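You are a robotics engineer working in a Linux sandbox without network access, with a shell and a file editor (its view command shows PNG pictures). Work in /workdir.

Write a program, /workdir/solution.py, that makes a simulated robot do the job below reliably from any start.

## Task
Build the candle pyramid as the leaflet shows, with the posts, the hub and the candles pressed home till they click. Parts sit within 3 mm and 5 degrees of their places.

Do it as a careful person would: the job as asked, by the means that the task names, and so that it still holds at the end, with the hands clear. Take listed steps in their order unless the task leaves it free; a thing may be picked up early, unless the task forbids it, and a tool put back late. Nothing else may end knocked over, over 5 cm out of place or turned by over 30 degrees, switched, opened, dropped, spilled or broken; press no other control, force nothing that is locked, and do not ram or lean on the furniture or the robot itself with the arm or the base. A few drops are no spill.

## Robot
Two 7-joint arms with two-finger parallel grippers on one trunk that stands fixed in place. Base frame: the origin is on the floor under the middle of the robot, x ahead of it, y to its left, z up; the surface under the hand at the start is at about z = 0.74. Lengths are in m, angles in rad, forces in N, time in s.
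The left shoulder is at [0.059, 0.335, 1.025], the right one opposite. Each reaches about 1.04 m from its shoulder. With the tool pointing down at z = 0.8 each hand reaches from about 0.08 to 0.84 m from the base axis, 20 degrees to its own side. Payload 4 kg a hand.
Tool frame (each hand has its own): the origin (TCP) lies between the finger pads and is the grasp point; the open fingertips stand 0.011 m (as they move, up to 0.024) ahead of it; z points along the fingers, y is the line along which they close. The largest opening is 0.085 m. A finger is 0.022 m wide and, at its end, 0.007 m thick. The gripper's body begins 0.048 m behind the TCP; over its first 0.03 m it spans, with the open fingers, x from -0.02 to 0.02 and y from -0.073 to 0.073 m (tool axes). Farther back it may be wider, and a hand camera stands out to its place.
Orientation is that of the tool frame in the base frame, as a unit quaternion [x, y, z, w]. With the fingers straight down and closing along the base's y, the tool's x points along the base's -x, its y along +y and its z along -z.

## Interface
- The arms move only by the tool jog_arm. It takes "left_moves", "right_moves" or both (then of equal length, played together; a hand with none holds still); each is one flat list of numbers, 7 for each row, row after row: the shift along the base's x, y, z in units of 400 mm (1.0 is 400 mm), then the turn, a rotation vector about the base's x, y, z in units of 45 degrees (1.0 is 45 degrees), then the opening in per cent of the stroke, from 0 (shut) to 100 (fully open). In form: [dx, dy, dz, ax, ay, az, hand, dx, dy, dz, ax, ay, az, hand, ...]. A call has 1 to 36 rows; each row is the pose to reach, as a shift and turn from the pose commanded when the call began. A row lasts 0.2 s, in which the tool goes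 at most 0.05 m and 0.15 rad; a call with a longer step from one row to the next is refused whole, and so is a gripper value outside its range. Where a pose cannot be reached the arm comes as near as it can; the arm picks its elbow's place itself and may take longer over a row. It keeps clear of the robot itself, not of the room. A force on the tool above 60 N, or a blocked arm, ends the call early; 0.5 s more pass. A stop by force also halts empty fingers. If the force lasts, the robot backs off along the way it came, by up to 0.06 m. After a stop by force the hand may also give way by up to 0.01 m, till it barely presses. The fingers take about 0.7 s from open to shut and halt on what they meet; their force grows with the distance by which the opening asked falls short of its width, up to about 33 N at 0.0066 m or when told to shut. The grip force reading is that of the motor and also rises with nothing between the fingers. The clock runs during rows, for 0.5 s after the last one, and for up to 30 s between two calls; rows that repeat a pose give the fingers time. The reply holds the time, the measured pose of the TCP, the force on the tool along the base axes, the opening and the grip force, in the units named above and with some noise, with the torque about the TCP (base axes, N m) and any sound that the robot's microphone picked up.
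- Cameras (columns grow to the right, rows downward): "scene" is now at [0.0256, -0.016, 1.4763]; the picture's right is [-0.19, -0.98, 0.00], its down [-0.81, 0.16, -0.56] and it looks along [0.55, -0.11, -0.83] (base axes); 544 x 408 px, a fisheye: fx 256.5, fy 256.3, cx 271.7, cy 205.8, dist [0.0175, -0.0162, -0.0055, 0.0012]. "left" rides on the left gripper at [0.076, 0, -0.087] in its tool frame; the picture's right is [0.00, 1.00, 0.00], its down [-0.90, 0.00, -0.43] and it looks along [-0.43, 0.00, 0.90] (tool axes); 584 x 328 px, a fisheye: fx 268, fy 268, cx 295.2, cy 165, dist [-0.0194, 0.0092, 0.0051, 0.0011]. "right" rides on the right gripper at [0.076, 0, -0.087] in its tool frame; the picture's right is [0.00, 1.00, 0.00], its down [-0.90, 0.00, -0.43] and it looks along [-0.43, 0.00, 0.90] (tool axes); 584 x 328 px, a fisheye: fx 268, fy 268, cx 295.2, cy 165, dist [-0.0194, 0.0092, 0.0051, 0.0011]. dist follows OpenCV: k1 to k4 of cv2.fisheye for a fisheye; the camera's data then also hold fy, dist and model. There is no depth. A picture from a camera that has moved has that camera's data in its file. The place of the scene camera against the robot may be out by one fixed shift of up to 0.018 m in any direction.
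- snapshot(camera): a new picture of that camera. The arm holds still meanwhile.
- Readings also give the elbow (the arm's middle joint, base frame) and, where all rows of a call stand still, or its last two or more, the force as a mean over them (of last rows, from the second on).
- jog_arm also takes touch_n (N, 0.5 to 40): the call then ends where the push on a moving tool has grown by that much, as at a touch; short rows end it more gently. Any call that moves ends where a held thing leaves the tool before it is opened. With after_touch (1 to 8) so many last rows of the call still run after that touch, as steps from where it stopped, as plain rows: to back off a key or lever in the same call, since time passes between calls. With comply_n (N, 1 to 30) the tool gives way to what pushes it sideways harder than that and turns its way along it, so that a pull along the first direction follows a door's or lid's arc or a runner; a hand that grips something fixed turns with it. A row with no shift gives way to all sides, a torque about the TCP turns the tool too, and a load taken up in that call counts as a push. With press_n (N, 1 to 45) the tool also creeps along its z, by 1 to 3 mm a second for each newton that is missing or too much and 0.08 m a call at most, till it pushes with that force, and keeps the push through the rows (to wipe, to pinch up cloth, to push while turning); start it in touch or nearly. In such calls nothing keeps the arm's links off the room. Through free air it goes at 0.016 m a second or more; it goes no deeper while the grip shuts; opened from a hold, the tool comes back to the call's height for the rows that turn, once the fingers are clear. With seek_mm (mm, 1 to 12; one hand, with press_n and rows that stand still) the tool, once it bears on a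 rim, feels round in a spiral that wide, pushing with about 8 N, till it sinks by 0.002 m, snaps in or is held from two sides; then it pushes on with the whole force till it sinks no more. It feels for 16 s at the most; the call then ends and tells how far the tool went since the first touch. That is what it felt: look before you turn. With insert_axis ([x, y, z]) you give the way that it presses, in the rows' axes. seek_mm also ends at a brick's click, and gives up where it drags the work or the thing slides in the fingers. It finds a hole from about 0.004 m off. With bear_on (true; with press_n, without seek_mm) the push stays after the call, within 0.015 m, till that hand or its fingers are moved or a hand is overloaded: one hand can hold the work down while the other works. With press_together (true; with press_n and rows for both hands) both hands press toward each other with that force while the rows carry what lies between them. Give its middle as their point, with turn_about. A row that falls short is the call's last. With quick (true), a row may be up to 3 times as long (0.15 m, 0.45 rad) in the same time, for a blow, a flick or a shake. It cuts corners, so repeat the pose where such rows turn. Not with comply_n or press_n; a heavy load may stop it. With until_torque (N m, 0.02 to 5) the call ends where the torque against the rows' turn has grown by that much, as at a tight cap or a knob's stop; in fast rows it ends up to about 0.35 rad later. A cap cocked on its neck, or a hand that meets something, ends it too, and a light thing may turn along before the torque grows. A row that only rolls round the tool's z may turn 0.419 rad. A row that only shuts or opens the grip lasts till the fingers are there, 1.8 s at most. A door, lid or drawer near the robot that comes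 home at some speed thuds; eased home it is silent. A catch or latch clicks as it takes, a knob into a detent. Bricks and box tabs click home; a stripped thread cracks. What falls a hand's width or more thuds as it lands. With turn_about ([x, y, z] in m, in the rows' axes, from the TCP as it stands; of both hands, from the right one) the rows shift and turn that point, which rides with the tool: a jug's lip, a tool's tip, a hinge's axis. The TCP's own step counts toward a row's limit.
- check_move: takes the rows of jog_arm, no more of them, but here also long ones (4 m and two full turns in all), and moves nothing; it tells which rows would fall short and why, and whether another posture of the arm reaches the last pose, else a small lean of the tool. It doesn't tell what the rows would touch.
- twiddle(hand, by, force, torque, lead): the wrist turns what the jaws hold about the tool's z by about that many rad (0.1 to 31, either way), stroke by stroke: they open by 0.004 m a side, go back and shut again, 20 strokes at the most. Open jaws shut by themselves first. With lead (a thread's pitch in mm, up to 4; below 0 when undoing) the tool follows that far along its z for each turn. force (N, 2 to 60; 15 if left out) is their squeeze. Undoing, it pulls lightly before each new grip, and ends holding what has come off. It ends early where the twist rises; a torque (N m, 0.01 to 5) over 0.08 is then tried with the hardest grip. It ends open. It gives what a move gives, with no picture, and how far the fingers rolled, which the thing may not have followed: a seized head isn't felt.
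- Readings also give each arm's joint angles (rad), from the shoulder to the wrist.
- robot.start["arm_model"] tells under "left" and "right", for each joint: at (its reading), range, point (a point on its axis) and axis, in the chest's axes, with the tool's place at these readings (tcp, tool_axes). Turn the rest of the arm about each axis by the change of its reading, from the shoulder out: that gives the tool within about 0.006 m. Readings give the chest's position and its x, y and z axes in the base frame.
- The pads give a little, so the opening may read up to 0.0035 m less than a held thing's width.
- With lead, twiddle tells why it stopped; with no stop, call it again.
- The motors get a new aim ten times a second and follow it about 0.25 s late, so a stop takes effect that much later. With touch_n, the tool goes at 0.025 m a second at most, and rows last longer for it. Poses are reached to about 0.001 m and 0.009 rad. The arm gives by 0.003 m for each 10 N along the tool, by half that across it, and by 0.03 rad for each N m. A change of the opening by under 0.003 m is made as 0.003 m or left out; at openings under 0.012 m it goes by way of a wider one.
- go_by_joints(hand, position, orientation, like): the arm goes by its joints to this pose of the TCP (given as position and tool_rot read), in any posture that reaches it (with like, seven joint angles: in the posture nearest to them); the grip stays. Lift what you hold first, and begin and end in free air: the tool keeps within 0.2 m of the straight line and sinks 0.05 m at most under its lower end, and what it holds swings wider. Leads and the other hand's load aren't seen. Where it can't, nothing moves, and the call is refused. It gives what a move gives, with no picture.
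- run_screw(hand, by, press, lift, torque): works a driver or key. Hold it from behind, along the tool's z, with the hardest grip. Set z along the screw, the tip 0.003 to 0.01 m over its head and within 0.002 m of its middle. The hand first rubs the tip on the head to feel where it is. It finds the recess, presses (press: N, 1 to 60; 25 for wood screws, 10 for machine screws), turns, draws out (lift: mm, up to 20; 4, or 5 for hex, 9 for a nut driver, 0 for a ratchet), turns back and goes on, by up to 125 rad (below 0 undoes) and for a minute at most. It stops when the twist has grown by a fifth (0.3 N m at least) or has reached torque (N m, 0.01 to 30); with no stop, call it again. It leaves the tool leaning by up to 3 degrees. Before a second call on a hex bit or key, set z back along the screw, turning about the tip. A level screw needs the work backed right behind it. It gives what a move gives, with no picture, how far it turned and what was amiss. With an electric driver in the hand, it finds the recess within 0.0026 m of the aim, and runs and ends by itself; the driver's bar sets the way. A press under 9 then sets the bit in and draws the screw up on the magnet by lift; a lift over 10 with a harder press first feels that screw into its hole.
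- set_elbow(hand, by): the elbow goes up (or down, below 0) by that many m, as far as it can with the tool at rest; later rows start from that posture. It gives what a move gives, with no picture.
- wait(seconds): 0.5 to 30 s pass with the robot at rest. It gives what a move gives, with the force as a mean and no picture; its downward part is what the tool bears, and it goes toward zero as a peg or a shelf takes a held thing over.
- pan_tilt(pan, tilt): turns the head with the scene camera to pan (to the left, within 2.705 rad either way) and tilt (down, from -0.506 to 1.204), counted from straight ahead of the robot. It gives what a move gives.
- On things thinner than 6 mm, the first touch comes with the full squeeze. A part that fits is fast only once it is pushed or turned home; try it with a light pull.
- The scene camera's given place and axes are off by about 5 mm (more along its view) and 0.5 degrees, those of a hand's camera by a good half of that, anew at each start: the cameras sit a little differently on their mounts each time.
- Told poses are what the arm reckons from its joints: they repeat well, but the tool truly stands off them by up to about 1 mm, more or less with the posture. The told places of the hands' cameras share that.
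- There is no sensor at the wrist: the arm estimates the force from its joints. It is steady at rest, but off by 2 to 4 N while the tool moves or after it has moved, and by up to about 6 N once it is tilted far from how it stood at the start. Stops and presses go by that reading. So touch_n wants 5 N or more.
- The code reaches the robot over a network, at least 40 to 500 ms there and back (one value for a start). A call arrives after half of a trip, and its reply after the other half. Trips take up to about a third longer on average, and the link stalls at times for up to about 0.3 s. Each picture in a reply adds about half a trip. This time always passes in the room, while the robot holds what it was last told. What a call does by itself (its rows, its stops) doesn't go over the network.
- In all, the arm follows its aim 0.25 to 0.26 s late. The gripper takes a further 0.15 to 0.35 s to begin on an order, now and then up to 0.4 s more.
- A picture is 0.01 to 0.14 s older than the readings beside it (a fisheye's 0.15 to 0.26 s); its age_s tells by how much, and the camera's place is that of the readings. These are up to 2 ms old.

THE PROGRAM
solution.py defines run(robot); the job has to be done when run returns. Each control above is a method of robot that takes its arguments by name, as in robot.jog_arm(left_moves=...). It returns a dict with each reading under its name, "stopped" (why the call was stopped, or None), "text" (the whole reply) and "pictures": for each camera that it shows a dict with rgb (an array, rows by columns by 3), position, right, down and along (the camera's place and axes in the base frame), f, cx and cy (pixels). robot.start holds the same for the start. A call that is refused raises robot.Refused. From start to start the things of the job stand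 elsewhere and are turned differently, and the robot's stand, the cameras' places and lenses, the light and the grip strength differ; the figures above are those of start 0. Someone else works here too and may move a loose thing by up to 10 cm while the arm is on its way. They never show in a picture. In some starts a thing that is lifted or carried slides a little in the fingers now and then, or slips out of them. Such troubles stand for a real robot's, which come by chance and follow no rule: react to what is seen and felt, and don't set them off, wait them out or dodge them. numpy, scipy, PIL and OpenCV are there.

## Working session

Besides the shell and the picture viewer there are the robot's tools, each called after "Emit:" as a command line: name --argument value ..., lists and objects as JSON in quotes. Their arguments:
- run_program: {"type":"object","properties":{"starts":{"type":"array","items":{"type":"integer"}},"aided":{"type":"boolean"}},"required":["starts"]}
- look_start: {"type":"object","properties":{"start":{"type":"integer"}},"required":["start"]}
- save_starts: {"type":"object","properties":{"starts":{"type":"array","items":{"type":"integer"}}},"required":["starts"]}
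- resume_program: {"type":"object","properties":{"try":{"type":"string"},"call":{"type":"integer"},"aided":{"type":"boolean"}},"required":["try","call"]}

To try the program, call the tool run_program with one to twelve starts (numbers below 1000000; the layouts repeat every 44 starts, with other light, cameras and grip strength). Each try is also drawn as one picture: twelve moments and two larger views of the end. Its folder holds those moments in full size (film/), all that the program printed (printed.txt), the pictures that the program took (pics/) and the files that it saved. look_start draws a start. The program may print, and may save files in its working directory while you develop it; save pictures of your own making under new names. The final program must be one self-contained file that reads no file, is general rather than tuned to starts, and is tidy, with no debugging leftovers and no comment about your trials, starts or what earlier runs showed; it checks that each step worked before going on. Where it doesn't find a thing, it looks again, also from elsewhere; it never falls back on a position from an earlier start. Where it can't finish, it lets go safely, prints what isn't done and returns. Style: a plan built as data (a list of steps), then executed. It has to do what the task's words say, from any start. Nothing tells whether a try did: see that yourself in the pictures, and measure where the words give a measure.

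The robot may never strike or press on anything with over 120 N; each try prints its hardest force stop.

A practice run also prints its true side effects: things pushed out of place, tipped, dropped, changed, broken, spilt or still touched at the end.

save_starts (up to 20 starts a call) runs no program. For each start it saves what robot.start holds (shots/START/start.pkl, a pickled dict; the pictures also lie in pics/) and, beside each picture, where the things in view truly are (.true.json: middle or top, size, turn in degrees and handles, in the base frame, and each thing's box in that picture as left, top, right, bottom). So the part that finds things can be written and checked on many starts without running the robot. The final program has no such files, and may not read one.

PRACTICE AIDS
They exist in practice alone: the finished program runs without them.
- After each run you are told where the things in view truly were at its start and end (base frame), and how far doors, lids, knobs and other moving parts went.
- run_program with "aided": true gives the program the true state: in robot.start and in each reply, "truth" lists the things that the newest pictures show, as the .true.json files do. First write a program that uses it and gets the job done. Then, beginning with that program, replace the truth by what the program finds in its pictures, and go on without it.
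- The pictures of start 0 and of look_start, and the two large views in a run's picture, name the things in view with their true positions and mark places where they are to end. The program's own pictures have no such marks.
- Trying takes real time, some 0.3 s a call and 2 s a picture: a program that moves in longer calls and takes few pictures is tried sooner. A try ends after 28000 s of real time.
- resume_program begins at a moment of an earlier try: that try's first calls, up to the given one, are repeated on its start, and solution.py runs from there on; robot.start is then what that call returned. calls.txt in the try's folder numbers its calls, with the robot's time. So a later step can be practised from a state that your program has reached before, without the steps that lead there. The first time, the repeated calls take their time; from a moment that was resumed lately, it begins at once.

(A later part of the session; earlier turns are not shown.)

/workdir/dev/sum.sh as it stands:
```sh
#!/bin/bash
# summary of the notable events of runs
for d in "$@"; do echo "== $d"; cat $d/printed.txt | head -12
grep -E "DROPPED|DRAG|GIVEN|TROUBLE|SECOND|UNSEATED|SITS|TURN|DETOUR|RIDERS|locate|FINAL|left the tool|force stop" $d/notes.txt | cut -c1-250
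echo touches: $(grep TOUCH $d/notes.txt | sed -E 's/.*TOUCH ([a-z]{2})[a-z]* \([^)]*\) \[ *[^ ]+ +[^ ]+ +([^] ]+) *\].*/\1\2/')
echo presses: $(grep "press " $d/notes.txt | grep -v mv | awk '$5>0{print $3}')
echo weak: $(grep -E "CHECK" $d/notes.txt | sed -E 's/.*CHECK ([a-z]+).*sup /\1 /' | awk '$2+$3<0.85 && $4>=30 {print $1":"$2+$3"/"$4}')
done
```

```bash
cd /workdir; dev/sum.sh runs/025_start15 | cut -c1-220 | tail -52
```

```text
== runs/025_start15
Mishap: the fingers missed the beam
Mishap: the beam does not go into its seat
Mishap: the beam does not go into its seat
Mishap: the beam does not go into its seat
Mishap: the right hand did not get there (out of reach)
Mishap: the left hand did not get there (stopped in row 16 (left hand): the force on the tool passed its limit at 66 N (the readings are from after the stop); the commanded pose is now the measured one)
Mishap: the left hand did not get there (out of reach)
Mishap: no hand gets at the tree
Stopped: no hand gets at the tree
Not in place: tree, tree, snowman, post, post, beam, candle, candle, candle, candle, hub, vane, vane, vane, vane, vane, vane
[92|102|22] locate tree 2 [(0.99, 0), (0.76, 0)]
[207|215|55] DETOUR 7.38 right 16.70 [ 754.6 -124.3  752.1][-25.7  10.8 -30.3] [ 739.2 -200.9  753. ][  0.   11.  -29.5]
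[567|498|121] TURN 4.59 spindle right 60.00 of 60.00
[916|739|145] TROUBLE the fingers missed the beam
[1029|853|154] SECOND beam [-0.   0.   0.6][ 0.3  0.5 -0. ] sup 0.80 0.59 126
[1165|996|162] TROUBLE the beam does not go into its seat
[1274|1090|170] SECOND beam [0.1 0.1 0.1][ 0.5  0.5 -0. ] sup 0.82 0.64 118
[1410|1247|177] TROUBLE the beam does not go into its seat
[1434|1266|182] RIDERS spindle 3 [(2, 2), (2, -1), (2, 4), (1, -3), (1, 119), (1, 121), (1, 123)]
[1526|1357|189] SECOND beam [0.1 0.1 0.1][ 0.4  0.3 -0. ] sup 0.79 0.60 116
[1689|1555|203] TROUBLE the beam does not go into its seat
[1794|1624|211] RIDERS spindle 3 []
[1814|1638|214] RIDERS spindle 3 []
[1844|1653|214] TROUBLE the right hand did not get there (out of reach)
[1957|1722|223] RIDERS spindle 3 []
[1973|1732|225] RIDERS spindle 3 []
[2003|1746|228] RIDERS spindle 3 []
[2003|1746|228] UNSEATED spindle
[2057|1768|229] UNSEATED post
[2105|1789|229] UNSEATED post
[2120|1795|230] TROUBLE the left hand did not get there (stopped in row 16 (left hand): the force on the tool passed its limit at 66 N (the readings are from after the stop); the commanded pose is now the measured one)
[2160|1822|230] TROUBLE the left hand did not get there (out of reach)
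[2375|1959|250] locate leaflet 1 [(1.41, 1)]
[2375|1960|252] locate long rack 1 [(1.32, 1)]
[2375|1963|254] locate rack 3 [(1.03, 0), (0.95, 1), (0.84, 1)]
[2375|1979|270] locate beam 1 [(0.72, 0)]
[2375|1982|274] locate hub 1 [(1.39, 0)]
[2375|1994|286] locate spindle 1 [(0.65, 0)]
[2375|2006|298] locate post 2 [(1.33, 0), (0.97, 0)]
[2375|2009|300] locate candle 4 [(1.58, 1), (1.48, 1), (1.46, 1), (1.36, 0)]
[2375|2011|303] locate snowman 1 [(1.03, 4)]
[2375|2016|308] locate tree 2 [(0.94, 7), (0.82, 100)]
[2375|2037|328] locate vane 6 [(1.58, 31), (1.53, 31), (1.48, 32), (1.44, 7), (1.45, 32), (1.42, 20)]
[2375|2037|328] SITS spindle [0.9 0.2 0.7][   0.8    0.5 -100.5]
[2435|2079|340] TROUBLE no hand gets at the tree
touches: sp12.5 sp-0.3 tr-1.4 tr-0.2 sn-4. po1.8 po0.5 be37.9 be37.9 be37.4 be36.9 be37.2 be37.1 be37.1 be50. be13.7 be37.5 be36.9 be36.9 be37. be37. be12.9 be37.3 be37.5 be37.1 be7.9 be37.3 be37.3 be37.2 be37.1 be37.4 b
presses: 17 22
weak: tree:0.79/301 spindle:0.07/1165 spindle:0.05/558 spindle:0.1/1110 spindle:0.05/572 spindle:0.08/518 post:0.08/536 post:0.06/348 post:0.08/352 post:0.16/488 post:0.11/264 post:0.16/226
```

```bash
cd /workdir; awk -F'[][|]' '$2>=860 && $2<1175' runs/025_start15/notes.txt | cut -c1-200 | grep -v "  mv . [0-9] " | head -150
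```

```text
[860|697|140] press 22 -1.45 1
[871|704|140]    mv l 24 [743.7  60.1 955.5] err [0.2 0.1 0.3][-0.1  0.1 -0. ] w 28.30 F [-0.9 -1.7 -2.7] q [ 0.3  1.1 -0.3  0.3  0.2  1.6  0.7]  
[878|710|141]    mv l 24 [715.9 107.8 953.3] err [ 0.  -0.  -0.8][0.1 0.1 0.3] w 28.30 F [ 0.9 -0.3 -3. ] q [ 0.   0.7 -0.1  1.3 -0.7  0.8 -1.1]  
[881|712|141]    mv l 11 [716.  106.8 914.2] err [-0.5  0.1  0.4][-0.  -0.3  0. ] w 28.30 F [-0.9 -1.7 -2.7] q [ 0.1  0.8 -0.   1.4 -0.9  0.7 -1.6]  
[881|713|141] CHECK post [ 0.1 -1.2  1. ][ 0.1 -0.3 -0. ] sup 0.74 0.56 260
[881|713|141] TRUTH post [-1.3 -1.2  2. ] yaw -16.00 70 tilt 0 0.28
[881|713|141] PLAN beam 3.98 left [501.2 105.9 767.7][ -92.2  -24.1 -179.9] [692.1  21.6 925.9][ -4.5 -23.8 179.8] 48.00
[886|716|141]    mv l 19 [506.2 123.2 836.3] err [ 0.6  0.3 -0.4][0.1 0.3 0.4] w 28.30 F [ 0.  -0.5 -2.8] q [ 0.4  0.7  0.1  1.7 -0.3  0.8 -1.5]  
[892|720|141]    mv l 24 [513.8  76.6 873.2] err [-0.1  0.1 -0.2][ 0.3  0.3 -0.2] w 28.30 F [ 0.4  0.8 -1.3] q [ 0.4  0.8 -0.3  1.3  0.3  1.2  0.1]  
[899|724|142]    mv l 23 [475.5  87.  836.5] err [ 0.3  0.4 -0.2][-0.3  0.   0.2] w 28.30 F [ 1.   1.  -1.8] q [ 0.1  0.7 -0.7  1.8  0.9  0.9  1.5]  
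[899|728|145] examine beam ('[ 0.4 -0.3 -0.6][ 0.1 -0.2  0.1]', 0, 0.85, 0.72)
[899|728|145] TRUTH beam [-0.3 -0.7  1. ] yaw -92.00 88 tilt 0 0.28
[899|728|145] PLAN beam 3.99 left [501.5 105.5 767.1][ -92.2  -24.  -179.7] [692.1  21.6 925.9][ -4.5 -23.8 179.8] 48.00
[899|731|145] elbow 0.03 0.00
[910|733|145]    mv l 21 [501.9 128.  817. ] err [-0.2  0.1 -0.3][-0.2 -0.2 -0.2] w 48.40 F [-0.2 -1.7 -2. ] q [-0.2  0.8 -0.5  1.8 -0.2  0.6  1.5]  
[910|734|145] pre beam [-0.  -0.8  0.1][-0.   0.  -0.1] sup 0.89 0.77 180
[910|734|145] TRUTH beam [-0.2  0.1  0.9] yaw -92.00 88 tilt 0 0.27
[914|737|145]    mv l 11 [504.5 107.3 775. ] err [3.  2.6 7.8][-0.2 -1.   0.2] w 48.40 F [-2.1 -1.  -0.9] q [-0.1  0.8 -0.5  1.8 -0.1  0.4  1.5] {'touch_n': 9} stopped in row 10 (left hand): the force
[916|739|145] TROUBLE the fingers missed the beam
[922|741|145]    mv l 24 [589.7  20.5 969.4] err [0.2 0.1 0. ][0.1 0.  0.5] w 48.40 F [ 0.7 -0.1 -3.2] q [ 0.4  0.6 -0.4  1.4  0.7  0.9  2.1]  
[927|745|145]    mv l 24 [671.4  70.7 999.7] err [-0.7 -0.3 -0.5][-0.2 -0.4 -0.1] w 48.40 F [ 0.8 -2.1 -3.2] q [-0.   0.6 -0.4  1.3 -0.3  0.8  1. ]  
[934|750|145]    mv l 24 [675.6 147.3 946. ] err [-0.4  0.7  0.1][ 0.2  0.2 -0. ] w 48.40 F [ 0.4 -2.9 -3.7] q [ 0.   0.8  0.   1.3 -0.8  1.1 -0.9]  
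[939|754|145]    mv l 11 [688.6  93.4 993.6] err [ 0.2  0.3 -0.2][-0.   0.2  0.3] w 48.40 F [ 0.4 -0.6 -1.8] q [ 0.4  0.9  0.4  0.6 -0.5  1.6 -1.9]  
[939|755|146] host base [-0.4 -0.4  0.4][ 0.  -0.  -0.1] sup 0.61 0.48 1497
[939|756|147] track spindle [0.9 0.5 0.4][-0.2  0.2  2.5] sup 0.62 0.42 1217
[939|756|147] CHECK spindle [-0.   0.   0.1][ 0. -0.  0.] sup 0.62 0.42 1214
[939|756|147] TRUTH spindle [0.2 0.2 0.7] yaw 55.00 57 tilt 3 3.59
[939|756|147] CHECK snowman [0.6 0.2 0.2][-0.5  0.  -0. ] sup 0.66 0.33 452
[939|756|147] TRUTH snowman [ 0.4 -0.4  1.2] yaw -6.00 -108 tilt 3 3.59
[939|757|147] CHECK tree [ 0.6  1.4 -0.3][-1.6 -1.6  0. ] sup 0.54 0.40 394
[939|757|147] TRUTH tree [-0.8  0.9  1. ] yaw 88.00 57 tilt 3 3.59
[939|757|147] CHECK tree [-1.1  0.8  0.1][ 2.1 -0.7  0.1] sup 0.54 0.34 371
[939|757|147] TRUTH tree [-1.4 -0.8  1.1] yaw 95.00 118 tilt 3 3.59
[939|757|147] CHECK post [-0.4 -0.2 -0.1][-0.1 -0.2  0. ] sup 0.74 0.55 522
[939|757|147] TRUTH post [-0.4  0.3  1.1] yaw -15.00 70 tilt 0 0.26
[939|757|147] CHECK post [-0.1  0.5  0.1][ 0.5 -0.3  0. ] sup 0.74 0.62 472
[939|757|147] TRUTH post [-1.  -0.7  1.6] yaw -16.00 70 tilt 0 0.26
[945|760|148]    mv l 13 [496.3 121.4 836. ] err [-0.2 -0.4 -0.2][ 0.3 -0.2 -0. ] w 48.40 F [ 0.3 -1.6 -1.8] q [ 0.6  0.6  0.3  1.8 -0.5  0.7 -1.7]  
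[950|763|148]    mv l 23 [528.7  95.1 836.3] err [0.1 0.2 0.1][-0.1 -0.   0. ] w 48.40 F [ 0.3 -0.4 -1.6] q [ 0.4  0.8 -0.   1.3 -0.   1.2 -0.4]  
[956|767|148]    mv l 24 [497.3  67.7 836.5] err [ 0.8 -0.2  0.3][ 0.1 -0.1 -0.2] w 48.40 F [ 0.6  0.4 -0.7] q [ 0.4  0.8 -0.4  1.5  0.5  1.1  0.8]  
[956|770|150] examine beam ('[26.2 47.  -0.2][0.1 0.2 0.4]', 0, 0.8, 0.72)
[956|770|150] TRUTH beam [-0.5  0.2  1.1] yaw -92.00 88 tilt 0 0.12
[956|771|151] PLAN beam 4.70 left [527.1 132.  767. ][ 88.3 -24.1 179.9] [691.8  21.2 926.3][ -4.6 -23.8 179.9] 48.00
[964|775|151]    mv l 24 [517.6  98.3 833.2] err [-0.7  0.3 -0.3][0.  0.1 0.4] w 48.40 F [ 0.8 -0.8 -2.2] q [ 0.7  0.7  0.2  1.5 -0.1  1.  -1.1]  
[968|777|151]    mv l 14 [526.5 109.5 817.4] err [ 0.1 -0.1  0.2][-0.2 -0.1  0. ] w 48.40 F [-1.3  1.  -0.4] q [ 0.9  0.9  0.6  1.3 -0.1  1.1 -2. ]  
[968|778|151] pre beam [-0.6  0.8  0.2][ 0.  -0.   0.1] sup 0.86 0.74 180
[968|778|151] TRUTH beam [ 0.1 -0.7  0.9] yaw -92.00 88 tilt 0 0.14
[971|780|151]    mv l 10 [526.5 132.7 767.3] err [-0.1 -0.1  0.1][ 0.2 -0.2 -0.2] w 48.40 F [-0.9  0.5 -0.6] q [ 0.9  1.   0.6  1.4 -0.1  1.  -2. ] {'touch_n': 9} 
[973|781|151] closed beam 26.00 of 26.00
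[980|790|151]    mv l 24 [ 610.8   63.1 1029.9] err [-0.5  0.3 -0.2][ 0.1 -0.2 -0.1] w 26.00 F [ 0.3  0.6 -3.8] q [ 0.7  0.5  0.2  1.3  0.1  1.  -0.6]  
[984|796|151] held beam [ 0.2 -0.  -0.3][-0.1 -0.7  0. ] sup 0.83 0.58 119
[984|796|151] TRUTH beam [-1.  -0.3  1.3] yaw 175.00 -5 tilt 0 0.46
[986|799|151] held beam [-0.4  0.2  0.1][ 0.   0.3 -0. ] sup 0.83 0.60 118
[986|800|151] TRUTH beam [-0.4 -0.   1.7] yaw 175.00 -5 tilt 0 0.18
[986|800|152] host base [1.1 0.5 0.1][-0.  -0.  -0.5] sup 0.63 0.46 516
[986|800|152] host spindle [1.1 0.6 0.2][ 0.1  0.  -0.7] sup 0.81 0.49 187
[986|800|152] host post [ 0.  0. -0.][-0. -0. -0.] sup 0.00 0.00 0
[986|800|152] host post [0.  0.1 0.1][ 0.  0. -0.] sup 0.67 0.39 94
[989|804|152] held beam [ 0.5 -0.4 -0.3][-0.1 -0.1  0.1] sup 0.86 0.59 118
[989|804|152] TRUTH beam [-0.5  0.2  1.1] yaw 175.00 -5 tilt 1 0.47
[989|804|152] host base [ 0.2 -0.   0.1][-0.  -0.   0.1] sup 0.63 0.46 770
[989|804|152] host spindle [0.2 0.2 0.5][ 0.1 -0.  -0.2] sup 0.80 0.55 255
[989|804|152] host post [ 0.  0. -0.][-0.  0. -0.] sup 0.00 0.00 0
[989|804|152] host post [-0.   0.1  0.1][ 0. -0. -0.] sup 0.68 0.38 96
[996|811|152]    mv l 32 [687.5  29.4 965.3] err [-3.9  8.  44.8][-0.5 -0.9  0.1] w 26.00 F [ 1.2  0.6 -1.9] q [ 0.6  0.7  0.2  1.2  0.1  0.9 -0.4] {'touch_n': 6} stopped in row 15 (left hand): the fo
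[996|811|152] TOUCH beam (0, 0) [-3.4  7.8 37.9][-0.5 -0.9  0.1]
[999|816|152] held beam [-0.3  0.3  0.4][-0.  -0.3 -0. ] sup 0.86 0.63 118
[999|816|152] TRUTH beam [-0.9 -0.5  1.3] yaw 175.00 -5 tilt 1 0.24
[1001|819|152] held beam [-0.1  0.1  0.1][ 0.   0.3 -0.1] sup 0.82 0.59 118
[1001|819|152] TRUTH beam [-0.8 -0.4  1.2] yaw 175.00 -5 tilt 1 0.33
[1001|819|152] host base [-0.2 -0.   0.2][-0.  -0.  -0.1] sup 0.64 0.44 513
[1001|819|152] host spindle [ 0.2 -0.2  0. ][-0.1  0.  -0. ] sup 0.77 0.49 191
[1001|819|152] host post [ 0.  0. -0.][-0. -0. -0.] sup 0.00 0.00 0
[1001|819|152] host post [0.1 0.1 0.1][ 0.1 -0.1 -0. ] sup 0.69 0.41 91
[1004|823|153] held beam [ 0.  -0.2 -0.1][-0. -0.  0.] sup 0.84 0.57 117
[1004|824|153] TRUTH beam [-0.2 -0.3  1.8] yaw 175.00 -5 tilt 0 0.26
[1004|824|153] host base [0.2 0.  0.2][-0.  -0.   0.1] sup 0.63 0.45 761
[1004|824|153] host spindle [-0.   0.1  0.3][-0.  0.  0.] sup 0.78 0.54 265
[1004|824|153] host post [-0. -0. -0.][-0. -0. -0.] sup 0.00 0.00 0
[1004|824|153] host post [0.1 0.1 0.1][ 0.  -0.1 -0. ] sup 0.70 0.41 91
[1011|830|153]    mv l 32 [688.8  29.8 965.3] err [-2.9  8.6 44.8][-0.3 -0.8 -0.1] w 26.00 F [ 1.2  0.3 -2.1] q [ 0.6  0.7  0.2  1.1  0.1  0.9 -0.4] {'touch_n': 6} stopped in row 15 (left hand): the f
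[1011|830|153] TOUCH beam (0, 0) [-2.6  8.4 37.9][-0.3 -0.8 -0.1]
[1014|836|153] held beam [ 0.  -0.3  0.1][-0.1 -0.5  0. ] sup 0.82 0.60 127
[1014|836|153] DOUBT beam [ 0.2 -0.  -0.4][-0.   0.2  0. ] sup 0.82 0.60 127
[1020|841|153]    mv r 24 [ 535.5 -342.6 1080.7] err [ 0.4  0.3 -0.6][ 0.2 -0.  -0.1] w 29.60 F [ 0.7 -1.3  0.1] q [ 0.2  0.5  0.9  1.4 -0.7  1.6  0.5]  
[1025|846|153]    mv r 21 [ 672.1 -126.3 1067.9] err [-0.2 -0.2  0.5][ 0.1 -0.2  0.3] w 29.60 F [ 0.5 -1.   0.3] q [ 0.4  0.8  0.9  1.1 -1.3  1.7 -1.4]  
[1029|851|153]    mv r 18 [ 556.8 -119.2 1092.4] err [-0.3 -0.4  0.1][0.3 0.1 0.2] w 29.60 F [ 2.7  0.2 -0.4] q [ 1.3  0.3  1.4  1.8 -1.   0.9 -1.9]  
[1029|853|154] SECOND beam [-0.   0.   0.6][ 0.3  0.5 -0. ] sup 0.80 0.59 126
[1036|859|154]    mv r 24 [ 439.  -350.1 1095.5] err [-0.  -0.1 -0.5][ 0.5 -0.1  0. ] w 29.60 F [1.9 1.1 0.6] q [ 1.8  0.   2.2  1.8 -0.4  1.2  0.2]  
[1041|863|154]    mv r 24 [ 359.6 -559.1 1100.6] err [-0.4  0.9  0.6][ 0.3  0.1 -0. ] w 29.60 F [ 0.8 -1.3  0.1] q [ 1.7 -0.2  2.2  1.5  0.2  1.5  2.6]  
[1042|864|154] TRUTH beam [-0.8  0.1  1.2] yaw 175.00 -5 tilt 1 0.62
[1044|867|154] held beam [-0.1  0.  -0.9][-0.  -0.1 -0. ] sup 0.80 0.53 127
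[1044|867|154] TRUTH beam [ 0.1 -0.8  1.3] yaw 175.00 -5 tilt 1 0.12
[1044|867|155] host base [-0.   0.1  0.1][ 0.  -0.  -0.3] sup 0.62 0.44 515
[1044|867|155] host spindle [-0.3 -0.1 -0.1][-0.1  0.1  0.3] sup 0.77 0.49 186
[1044|867|155] host post [-0.  0.  0.][-0.1 -0.1  0. ] sup 0.98 0.10 8
[1044|867|155] host post [0.  0.  0.1][-0. -0.  0.] sup 0.67 0.48 92
[1047|871|155] held beam [ 0.5  0.3 -0.2][-0. -0. -0.] sup 0.83 0.58 119
[1047|871|155] TRUTH beam [-0.8 -0.7  1.9] yaw 175.00 -5 tilt 1 0.13
[1047|871|155] host base [0.1 0.2 0.1][ 0. -0. -0.] sup 0.61 0.44 773
[1047|871|155] host spindle [-0.1  0.2  0.1][0.  0.1 0.2] sup 0.77 0.51 264
[1047|871|155] host post [ 0.  -0.3 -0. ][ 1.  0. -0.] sup 0.63 0.52 14
[1047|871|155] host post [0.  0.  0.1][ 0. -0. -0.] sup 0.67 0.48 92
[1054|878|155]    mv l 32 [687.5  28.3 965.6] err [-3.7  8.5 44.3][-0.3 -0.4 -0.3] w 26.00 F [ 0.9  0.8 -1.5] q [ 0.6  0.7  0.2  1.1  0.1  0.9 -0.5] {'touch_n': 6} stopped in row 15 (left hand): the f
[1054|878|155] TOUCH beam (0, 0) [-3.6  8.3 37.4][-0.3 -0.4 -0.3]
[1057|883|155] held beam [-0.4 -0.1  0.3][-0.1 -0.6  0. ] sup 0.78 0.59 119
[1057|883|155] TRUTH beam [-0.1 -0.4  1.1] yaw 177.00 -3 tilt 1 0.46
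[1060|886|155] held beam [0.3 0.1 0.1][0.  0.6 0. ] sup 0.81 0.59 119
[1060|886|155] TRUTH beam [-0.4 -0.   1.6] yaw 177.00 -3 tilt 1 0.24
[1060|886|156] host base [-0.2 -0.2  0.1][ 0.  -0.   0.6] sup 0.62 0.44 511
[1060|886|156] host spindle [ 0.2 -0.1 -0.1][0.  0.1 0.5] sup 0.80 0.51 186
[1060|886|156] host post [-0.  0.  0.][-0.1 -0.1 -0. ] sup 0.85 0.02 8
[1060|886|156] host post [0.1 0.1 0.1][ 0.1  0.1 -0. ] sup 0.68 0.42 100
[1062|889|156] held beam [-0.1 -0.1 -0.4][-0.   0.5 -0. ] sup 0.81 0.61 119
[1062|889|156] TRUTH beam [-0.7  0.3  1.9] yaw 176.00 -4 tilt 1 1.03
[1062|889|156] host base [ 0.  -0.1  0.1][ 0. -0. -0.] sup 0.62 0.43 771
[1062|889|156] host spindle [-0.  -0.   0.1][-0.   0.   0.1] sup 0.81 0.57 258
[1062|889|156] host post [-0.1 -0.3 -0. ][ 0.9 -0.2 -0. ] sup 0.75 0.63 9
[1062|889|156] host post [0.  0.1 0.1][ 0. -0. -0.] sup 0.68 0.42 99
[1069|894|156]    mv l 32 [689.5  28.6 965.1] err [-3.1 10.4 43.8][-0.4 -0.3  0.1] w 26.00 F [ 1.  -0.6 -1.2] q [ 0.6  0.7  0.2  1.1  0.1  0.9 -0.5] {'touch_n': 6} stopped in row 15 (left hand): the f
[1069|894|156] TOUCH beam (1.8, 0) [-1.3 10.1 36.9][-0.4 -0.3  0.1]
[1073|899|156] held beam [-0.2 -0.1  0.1][-0.1 -0.6  0. ] sup 0.80 0.60 125
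[1073|899|156] TRUTH beam [-0.8  0.3  1.6] yaw 178.00 -2 tilt 0 0.65
[1075|902|156] held beam [-0.2  0.2  0. ][0.  0.3 0. ] sup 0.80 0.59 119
[1075|902|157] TRUTH beam [-0.5  0.1  1.7] yaw 178.00 -2 tilt 0 0.39
[1075|902|157] host base [-0.3  0.3  0. ][ 0.  -0.  -0.3] sup 0.58 0.43 512
[1075|902|157] host spindle [-0.1  0.   0. ][ 0.2 -0.1 -1.8] sup 0.77 0.52 171
[1075|902|157] host post [ 0.  0. -0.][-0.1  0.1  0. ] sup 0.52 0.02 3
[1075|902|157] host post [-0.2 -0.   0. ][-0.  -0.1 -0. ] sup 0.62 0.44 98
[1078|905|157] held beam [ 0.3  0.1 -0. ][0.  0.4 0. ] sup 0.84 0.63 119
[1078|905|157] TRUTH beam [-0.1 -0.3  1.4] yaw 178.00 -2 tilt 1 0.66
[1078|905|157] host base [-0.1  0.1  0. ][ 0.  -0.  -0.1] sup 0.60 0.46 756
[1078|905|157] host spindle [-0.1  0.2  0.2][0.1 0.1 0.2] sup 0.78 0.57 244
[1078|905|157] host post [-0. -0. -0.][0.1 0.  0. ] sup 0.54 0.05 5
[1078|905|157] host post [-0.1 -0.   0. ][0. 0. 0.] sup 0.63 0.43 101
[1084|911|157]    mv l 32 [687.7  28.6 965.3] err [-1.7 10.5 44.1][-0.2 -0.5  0.1] w 26.00 F [ 0.6  0.4 -1.8] q [ 0.6  0.7  0.2  1.1  0.1  0.9 -0.5] {'touch_n': 6} stopped in row 15 (left hand): the f
[1084|911|157] TOUCH beam (-1.8, 0) [-3.2 10.5 37.2][-0.2 -0.5  0.1]
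[1088|915|157] held beam [ 0.2 -0.3  0.1][-0.  -0.2 -0.1] sup 0.82 0.61 120
[1088|915|157] TRUTH beam [-1.2 -0.2  1.2] yaw 178.00 -2 tilt 1 0.10
[1090|918|157] held beam [-0.2 -0.1 -0.1][-0.  -0.2  0.1] sup 0.80 0.56 127
[1090|918|158] TRUTH beam [-0.8 -0.3  1.3] yaw 177.00 -3 tilt 0 0.47
[1090|919|158] host base [ 0.8 -0.3 -0. ][-0.  -0.   0.1] sup 0.61 0.45 526
[1090|919|158] host spindle [ 0.3 -0.1  0. ][0.1 0.2 1. ] sup 0.79 0.51 175
[1090|919|158] host post [-0. -0.  0.][ 0. -0. -0.] sup 0.01 0.00 3
[1090|919|158] host post [0.2 0.  0.1][-0. -0. -0.] sup 0.76 0.42 89
[1093|922|158] held beam [-0.3  0.2 -0.1][ 0. -0. -0.] sup 0.83 0.60 119
[1093|922|158] TRUTH beam [-0.2 -0.5  1.4] yaw 178.00 -2 tilt 0 0.38
[1093|922|158] host base [-0.2 -0.  -0.1][-0.  -0.   0.1] sup 0.60 0.44 770
[1093|922|158] host spindle [-0.   0.1 -0. ][ 0.   0.2 -0. ] sup 0.79 0.58 243
[1093|922|158] host post [-0. -0.  0.][ 0. -0. -0.] sup 0.01 0.00 3
```

View /workdir/runs/025_start15/film.png

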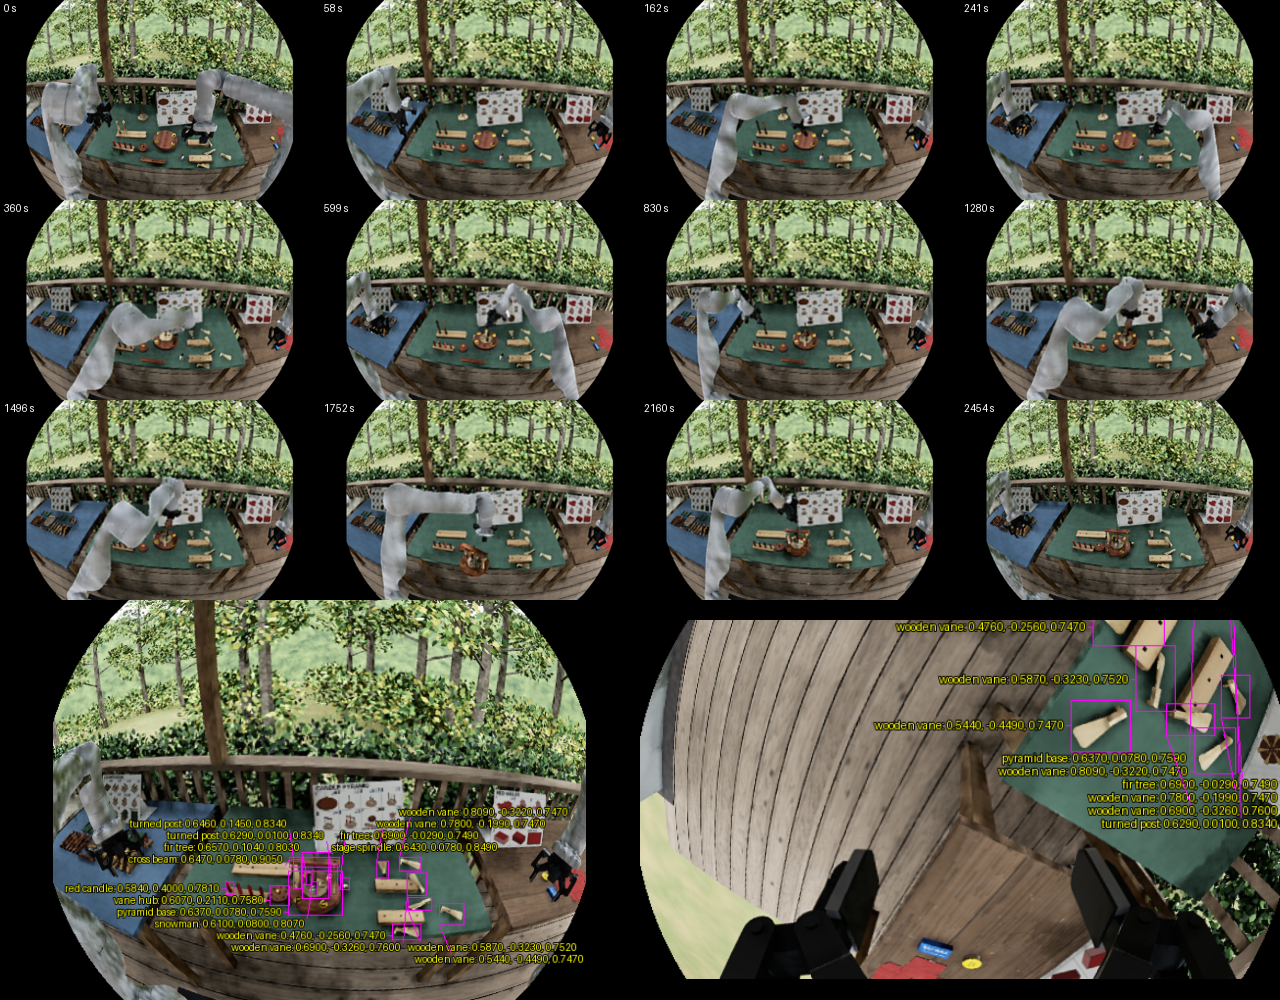

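```bash
cd /workdir; grep -E "TOUCH beam" runs/025_start15/notes.txt | cut -c1-120;  awk -F'[][|]' '$2>=1630 && $2<1760' runs/025_start15/notes.txt | cut -c1-220 | grep -v "host post" | tail -42; grep -h "TOUCH beam" runs/02[3-5]*/notes.txt runs/01[68]*/notes.txt | grep -v "^\[1[0-9][0-9][0-9]|[0-9]*|\(15\|16\|17\|18\|19\)[0-9]\]" | cut -c1-100
```

```text
[996|811|152] TOUCH beam (0, 0) [-3.4  7.8 37.9][-0.5 -0.9  0.1]
[1011|830|153] TOUCH beam (0, 0) [-2.6  8.4 37.9][-0.3 -0.8 -0.1]
[1054|878|155] TOUCH beam (0, 0) [-3.6  8.3 37.4][-0.3 -0.4 -0.3]
[1069|894|156] TOUCH beam (1.8, 0) [-1.3 10.1 36.9][-0.4 -0.3  0.1]
[1084|911|157] TOUCH beam (-1.8, 0) [-3.2 10.5 37.2][-0.2 -0.5  0.1]
[1100|927|158] TOUCH beam (0, 1.5) [-1.4  8.6 37.1][-0.4 -0.6 -0.4]
[1115|944|159] TOUCH beam (0, -1.5) [-1.1 11.2 37.1][-0.5 -0.4 -0.4]
[1129|960|160] TOUCH beam (3.5, 0) [ 0.6 13.2 50. ][-0.2 -0.5  0.2]
[1147|979|161] TOUCH beam (-3.5, 0) [-2.1 -0.7 13.7][ 0.1 -0.3 -0. ]
[1240|1053|168] TOUCH beam (0, 0) [-1.4 10.9 37.5][ 0.1 -0.7  0.4]
[1255|1070|169] TOUCH beam (0, 0) [-1.8 10.8 36.9][ 0.1 -0.1  0.1]
[1298|1117|171] TOUCH beam (0, 0) [-2.  10.2 36.9][-0.3 -0.7  0.4]
[1314|1136|172] TOUCH beam (1.8, 0) [ 0.4  9.4 37. ][-0.2 -0.7  0.1]
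[1329|1155|173] TOUCH beam (-1.8, 0) [-2.8  9.3 37. ][-0.2 -0.2 -0.1]
[1347|1177|174] TOUCH beam (0, 1.5) [-0.2 -1.3 12.9][0.4 0.2 0. ]
[1362|1197|175] TOUCH beam (0, -1.5) [-0.  10.3 37.3][-0.2 -0.2 -0.1]
[1378|1215|176] TOUCH beam (3.5, 0) [ 3.3  9.  37.5][-0.1 -0.5  0. ]
[1393|1232|177] TOUCH beam (-3.5, 0) [-4.   8.9 37.1][-0.5 -0.9  0. ]
[1492|1318|187] TOUCH beam (0, 0) [ 0.3 -0.3  7.9][-0.  -0.2 -0. ]
[1509|1339|188] TOUCH beam (0, 0) [ 0.6 11.8 37.3][-0.2 -0.6  0.3]
[1550|1381|189] TOUCH beam (0, 0) [ 1.3 10.8 37.3][-0.4 -0.8 -0.3]
[1567|1400|190] TOUCH beam (1.8, 0) [ 1.8 11.8 37.2][ 0.1 -0.3  0.1]
[1584|1420|191] TOUCH beam (-1.8, 0) [-0.8  8.  37.1][-0.2 -0.6 -0.1]
[1602|1440|192] TOUCH beam (0, 1.5) [-0.7  6.1 37.4][-0.6 -0.5 -0. ]
[1619|1461|193] TOUCH beam (0, -1.5) [-0.  10.6 37.2][-0.1 -0.6  0.2]
[1635|1479|193] TOUCH beam (3.5, 0) [ 0.1 10.4 49.9][-0.2 -0.5  0.2]
[1656|1503|194] TOUCH beam (-3.5, 0) [-1.8 -0.1  7.1][ 0.1 -0.2 -0. ]
[1646|1492|194]    mv l 3 [687.9  27.6 986.9] err [ 0.4 -0.6  0.6][-0.4 -0.   0.1] w 26.00 F [ 0.5  1.2 -2.2] q [ 0.8  0.7  0.5  1.2 -0.1  0.8 -0.4]  
[1646|1492|194] held beam [-0.3 -0.  -0.2][-0.   0.1  0. ] sup 0.83 0.60 113
[1646|1493|194] TRUTH beam [-0.8 -0.1  2. ] yaw 179.00 -1 tilt 1 0.54
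[1646|1493|194] host base [-0.2 -0.1  0. ][-0.   0.   0.1] sup 0.63 0.47 675
[1646|1493|194] host spindle [-0.1 -0.1  0.1][-0.1 -0.1  0.1] sup 0.81 0.57 197
[1648|1494|194]    mv l 3 [684.5  29.3 983.5] err [0.2 0.8 0. ][ 0.1  0.2 -0. ] w 26.00 F [ 1.9 -0.8 -2.7] q [ 0.8  0.7  0.5  1.3 -0.1  0.8 -0.4]  
[1649|1495|194]    mv l 3 [683.5  28.1 983.4] err [-0.8 -0.4 -0.1][ 0.1 -0.2 -0.1] w 26.00 F [ 0.7  0.3 -2.8] q [ 0.8  0.7  0.5  1.3 -0.1  0.8 -0.4]  
[1656|1503|194]    mv l 32 [689.8  16.8 933.5] err [ 1.1 -0.1 14. ][ 0.1 -0.2 -0. ] w 26.00 F [ 1.4  0.1 -2.3] q [ 0.9  0.8  0.5  1.3 -0.2  0.7 -0.4] {'touch_n': 6} stopped in row 30 (left hand): the force on the tool ch
[1656|1503|194] TOUCH beam (-3.5, 0) [-1.8 -0.1  7.1][ 0.1 -0.2 -0. ]
[1658|1506|194]    mv l 9 [686.6  29.2 998.7] err [-0.7  0.7 -0.8][-0.   0.4 -0. ] w 26.00 F [ 1.2  0.7 -7.7] q [ 0.8  0.7  0.5  1.2 -0.1  0.8 -0.4]  
[1659|1507|194]    mv l 2 [686.6  29.1 998.6] err [ 0.  -0.1 -0.1][0. 0. 0.] w 26.00 F [ 1.4  0.9 -8. ] q [ 0.8  0.7  0.5  1.2 -0.1  0.8 -0.4]  
[1664|1518|194]    mv l 24 [524.7  67.1 949.4] err [-0.1 -1.4  1.5][ 0.3 -0.1 -0.2] w 26.00 F [-0.5  0.4 -3.7] q [ 1.1  1.   1.   1.  -0.2  1.6 -1.9]  
[1666|1522|194]    mv l 9 [533.7  92.6 882.8] err [  6.7 -35.9  84.9][-2.9 -2.2 -0.7] w 34.30 F [ 2.7 -4.1  1.2] q [ 1.1  1.   1.   1.2 -0.3  1.4 -1.9]  stopped in row 7 (left hand): the force on the tool passed its limi
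[1667|1523|194]    mv l 2 [533.   95.2 883.9] err [-0.7  2.6  1.1][0.6 0.4 0.4] w 34.30 F [ 0.2  1.9 -6.7] q [ 1.1  1.   1.   1.2 -0.3  1.4 -1.9]   stops so far: 1, the hardest at 96 N
[1668|1524|194]    mv l 32 [532.9  95.2 884.1] err [ -0.1   0.  250.2][ 0.1 -0.1  0.2] w 34.30 F [-0.3  0.5 -6.5] q [ 1.1  1.   1.   1.2 -0.3  1.4 -1.9] {'touch_n': 6} stopped in row 2 (left hand): the force on the tool 
[1670|1526|194]    mv l 2 [532.7  94.7 884.2] err [-0.2 -0.5  0.1][-0.2  0.2 -0.5] w 48.10 F [-0.1  0.  -1.4] q [ 1.1  1.   1.   1.2 -0.3  1.4 -1.9]   stops so far: 1, the hardest at 96 N
[1671|1528|194]    mv l 5 [530.7  76.5 919.2] err [-0.   0.4 -0.3][-0.1  0.1 -0.1] w 48.10 F [ 0.4  1.3 -2. ] q [ 1.1  1.   1.   1.1 -0.3  1.5 -1.9]   stops so far: 1, the hardest at 96 N
[1671|1529|194] elbow 0.05 0.01
[1677|1533|194]    mv l 16 [491.4 179.9 922.4] err [-0.  -0.4  0.3][0.1 0.  0. ] w 48.40 F [ 1.2  1.2 -1.4] q [ 0.5  0.4  0.4  1.8 -0.4  0.9 -2. ]   stops so far: 1, the hardest at 96 N
[1682|1538|194]    mv l 22 [599.4 161.9 921.5] err [-0.2  0.6 -0.6][0.1 0.  0.1] w 48.10 F [ 1.3 -0.4 -2.5] q [ 0.3  0.8  0.1  1.1 -0.2  1.4 -0.9]   stops so far: 1, the hardest at 96 N
[1688|1544|194]    mv l 24 [527.1  34.  922.2] err [1.1 0.1 0.1][ 0.  -0.1 -0.1] w 48.10 F [ 1.9  2.5 -0.8] q [ 0.5  0.8 -0.3  1.2  0.4  1.3  0.7]   stops so far: 1, the hardest at 96 N
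[1689|1546|194]    mv l 6 [518.5  21.6 922. ] err [-0.9 -0.6 -0.1][-0.2  0.2  0.1] w 48.10 F [-1.5  0.4 -2.2] q [ 0.5  0.8 -0.4  1.2  0.4  1.4  0.9]   stops so far: 1, the hardest at 96 N
[1689|1555|203] examine beam
[1689|1555|203] TROUBLE the beam does not go into its seat
[1702|1561|203]    mv l 22 [590.1  21.8 971.4] err [-0.2  0.5  0.2][-0.1 -0.3  0.1] w 48.10 F [ 1.5  1.7 -2.8] q [ 0.3  0.6 -0.6  1.4  0.8  1.   2. ]   stops so far: 1, the hardest at 96 N
[1708|1565|203]    mv l 24 [ 673.2   72.  1001.7] err [ 0.3  0.2 -0.3][-0.1  0.1 -0.1] w 48.10 F [ 0.4 -1.5 -4.4] q [-0.1  0.7 -0.6  1.3 -0.1  0.8  0.8]   stops so far: 1, the hardest at 96 N
[1710|1565|203]    mv l 4 [ 673.1   71.8 1002.1] err [ 0.2 -0.   0.1][-0.   0.  -0.2] w 48.10 F [ 0.4 -1.7 -4.2] q [-0.1  0.7 -0.6  1.3 -0.1  0.8  0.8]   stops so far: 1, the hardest at 96 N
[1715|1569|203]    mv l 24 [681.6 121.9 976. ] err [ 0.4 -0.3  0.1][0.2 0.4 0.1] w 48.10 F [-0.2 -0.9 -3.1] q [ 0.1  0.8  0.   1.1 -0.5  1.2 -1.3]   stops so far: 1, the hardest at 96 N
[1717|1570|203]    mv l 8 [682.4 130.9 971. ] err [-0.2 -0.5 -0.2][-0.1 -0.3  0. ] w 48.10 F [ 1.9 -1.3 -3. ] q [ 0.2  0.8  0.1  1.  -0.5  1.3 -1.7]   stops so far: 1, the hardest at 96 N
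[1721|1572|203]    mv l 15 [616.1  93.6 971.4] err [-0.4  0.5  0.2][-0.3  0.1 -0.2] w 48.10 F [ 1.4 -0.5 -2.7] q [ 0.5  0.5  0.3  1.6 -0.5  0.8 -2.4]   stops so far: 1, the hardest at 96 N
[1721|1573|203] host base [-0.4  0.  -0. ][-0.   0.   0.2] sup 0.02 0.00 1497
[1725|1575|203]    mv l 15 [681.6 134.3 972.6] err [-0.1  0.2  0. ][ 0.3 -0.3 -0.2] w 48.10 F [-0.4  0.2 -2.9] q [ 0.3  0.8  0.2  0.8 -0.3  1.4 -1.9]   stops so far: 1, the hardest at 96 N
[1731|1579|203]    mv l 24 [610.6  79.1 954.2] err [ 0.2  0.  -0.4][-0.  -0.   0.1] w 48.10 F [ 0.8  0.1 -1.8] q [ 0.3  0.6 -0.2  1.3  0.2  1.   0.1]   stops so far: 1, the hardest at 96 N
[1736|1581|203]    mv l 24 [535.3  21.  935.7] err [-0.6 -0.3 -0. ][0.1 0.  0. ] w 48.10 F [ 1.7  1.1 -2.5] q [ 0.3  0.6 -0.6  1.6  0.9  0.9  1.8]   stops so far: 1, the hardest at 96 N
[1737|1582|203]    mv l 3 [536.5  21.3 935.5] err [ 0.6 -0.  -0.2][-0.   0.   0.1] w 48.10 F [ 1.2  0.6 -2.2] q [ 0.3  0.6 -0.6  1.6  0.9  0.9  1.8]   stops so far: 1, the hardest at 96 N
[1743|1585|203]    mv l 24 [ 697.3   27.9 1001.6] err [-0.6  0.   0.4][0.1 0.  0.1] w 48.10 F [ 0.7 -0.9 -2.9] q [ 0.1  0.7 -0.5  1.2  0.1  0.8  0.6]   stops so far: 1, the hardest at 96 N
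[1744|1586|203]    mv l 4 [ 698.2   28.2 1001.4] err [0.3 0.3 0.2][-0.1 -0.3  0.2] w 48.10 F [ 1.7 -0.3 -3.7] q [ 0.2  0.9 -0.5  0.8  0.1  1.2  0.6]   stops so far: 1, the hardest at 96 N
[1744|1588|205] examine base
[1751|1591|205]    mv l 24 [589.7  20.5 971.2] err [-0.2 -0.8  0. ][ 0.1 -0.2 -0.3] w 48.10 F [ 1.1 -0.1 -2.6] q [ 0.3  0.6 -0.7  1.4  0.8  1.   2. ]   stops so far: 1, the hardest at 96 N
[1752|1592|205]    mv l 3 [589.8  21.7 971.5] err [-0.1  0.4  0.3][ 0.1 -0.2  0.2] w 48.10 F [ 1.1  0.7 -2.9] q [ 0.3  0.6 -0.7  1.4  0.8  1.   1.9]   stops so far: 1, the hardest at 96 N
[1758|1596|205]    mv l 24 [ 673.6   71.8 1001.7] err [ 1.1 -0.1 -0.3][-0.1 -0.2  0.1] w 48.10 F [ 1.6 -0.6 -2.9] q [-0.1  0.7 -0.6  1.3 -0.   0.8  0.8]   stops so far: 1, the hardest at 96 N
[1759|1596|205]    mv l 4 [ 671.6   71.8 1001.8] err [-0.9 -0.1 -0.2][-0.2  0.1  0. ] w 48.10 F [ 1.7 -0.8 -4.8] q [-0.1  0.7 -0.6  1.3 -0.   0.8  0.8]   stops so far: 1, the hardest at 96 N
[848|562|86] TOUCH beam (0, 0) [ 0.8  0.9 -0.5][-0.3 -0.  -0.1]
[964|755|121] TOUCH beam (0, 0) [ 0.8 -0.  38.4][-0.3 -0.3  0.2]
[979|772|123] TOUCH beam (0, 0) [ 2.1 -0.3 38.1][-0.  -0.1  0. ]
[1026|812|124] TOUCH beam (0, 0) [ 0.4 -0.2 -0.7][ 0.1 -0.5 -0.1]
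[1300|950|217] TOUCH beam (0, 0) [ 0.1 -0.  -0.7][-0.1 -0.3  0.1]
[996|811|152] TOUCH beam (0, 0) [-3.4  7.8 37.9][-0.5 -0.9  0.1]
[1039|941|239] TOUCH beam (0, 0) [ 0.  -0.6  0.2][-0.4  0.2  0. ]
[969|745|124] TOUCH beam (0, 0) [-2.4 -6.6 39.4][ 0.3 -0.8  0.2]
[991|772|125] TOUCH beam (0, 0) [-0.2 -0.2 -0.4][-0.2 -0.1  0.2]
[748] TOUCH beam (0, 0) [-0.2  0.5  0.3][ 0.1  0.  -0.1]
[982] TOUCH beam (0, 0) [-6.6  5.2 39.7][ 0.5 -0.5 -0.2]
[1001] TOUCH beam (0, 0) [-0.1 -0.6  1. ][-0.2 -0.1 -0.2]
[1012] TOUCH beam (0, 0) [-0.2  0.   0.3][-0.1 -0.1  0.1]
```

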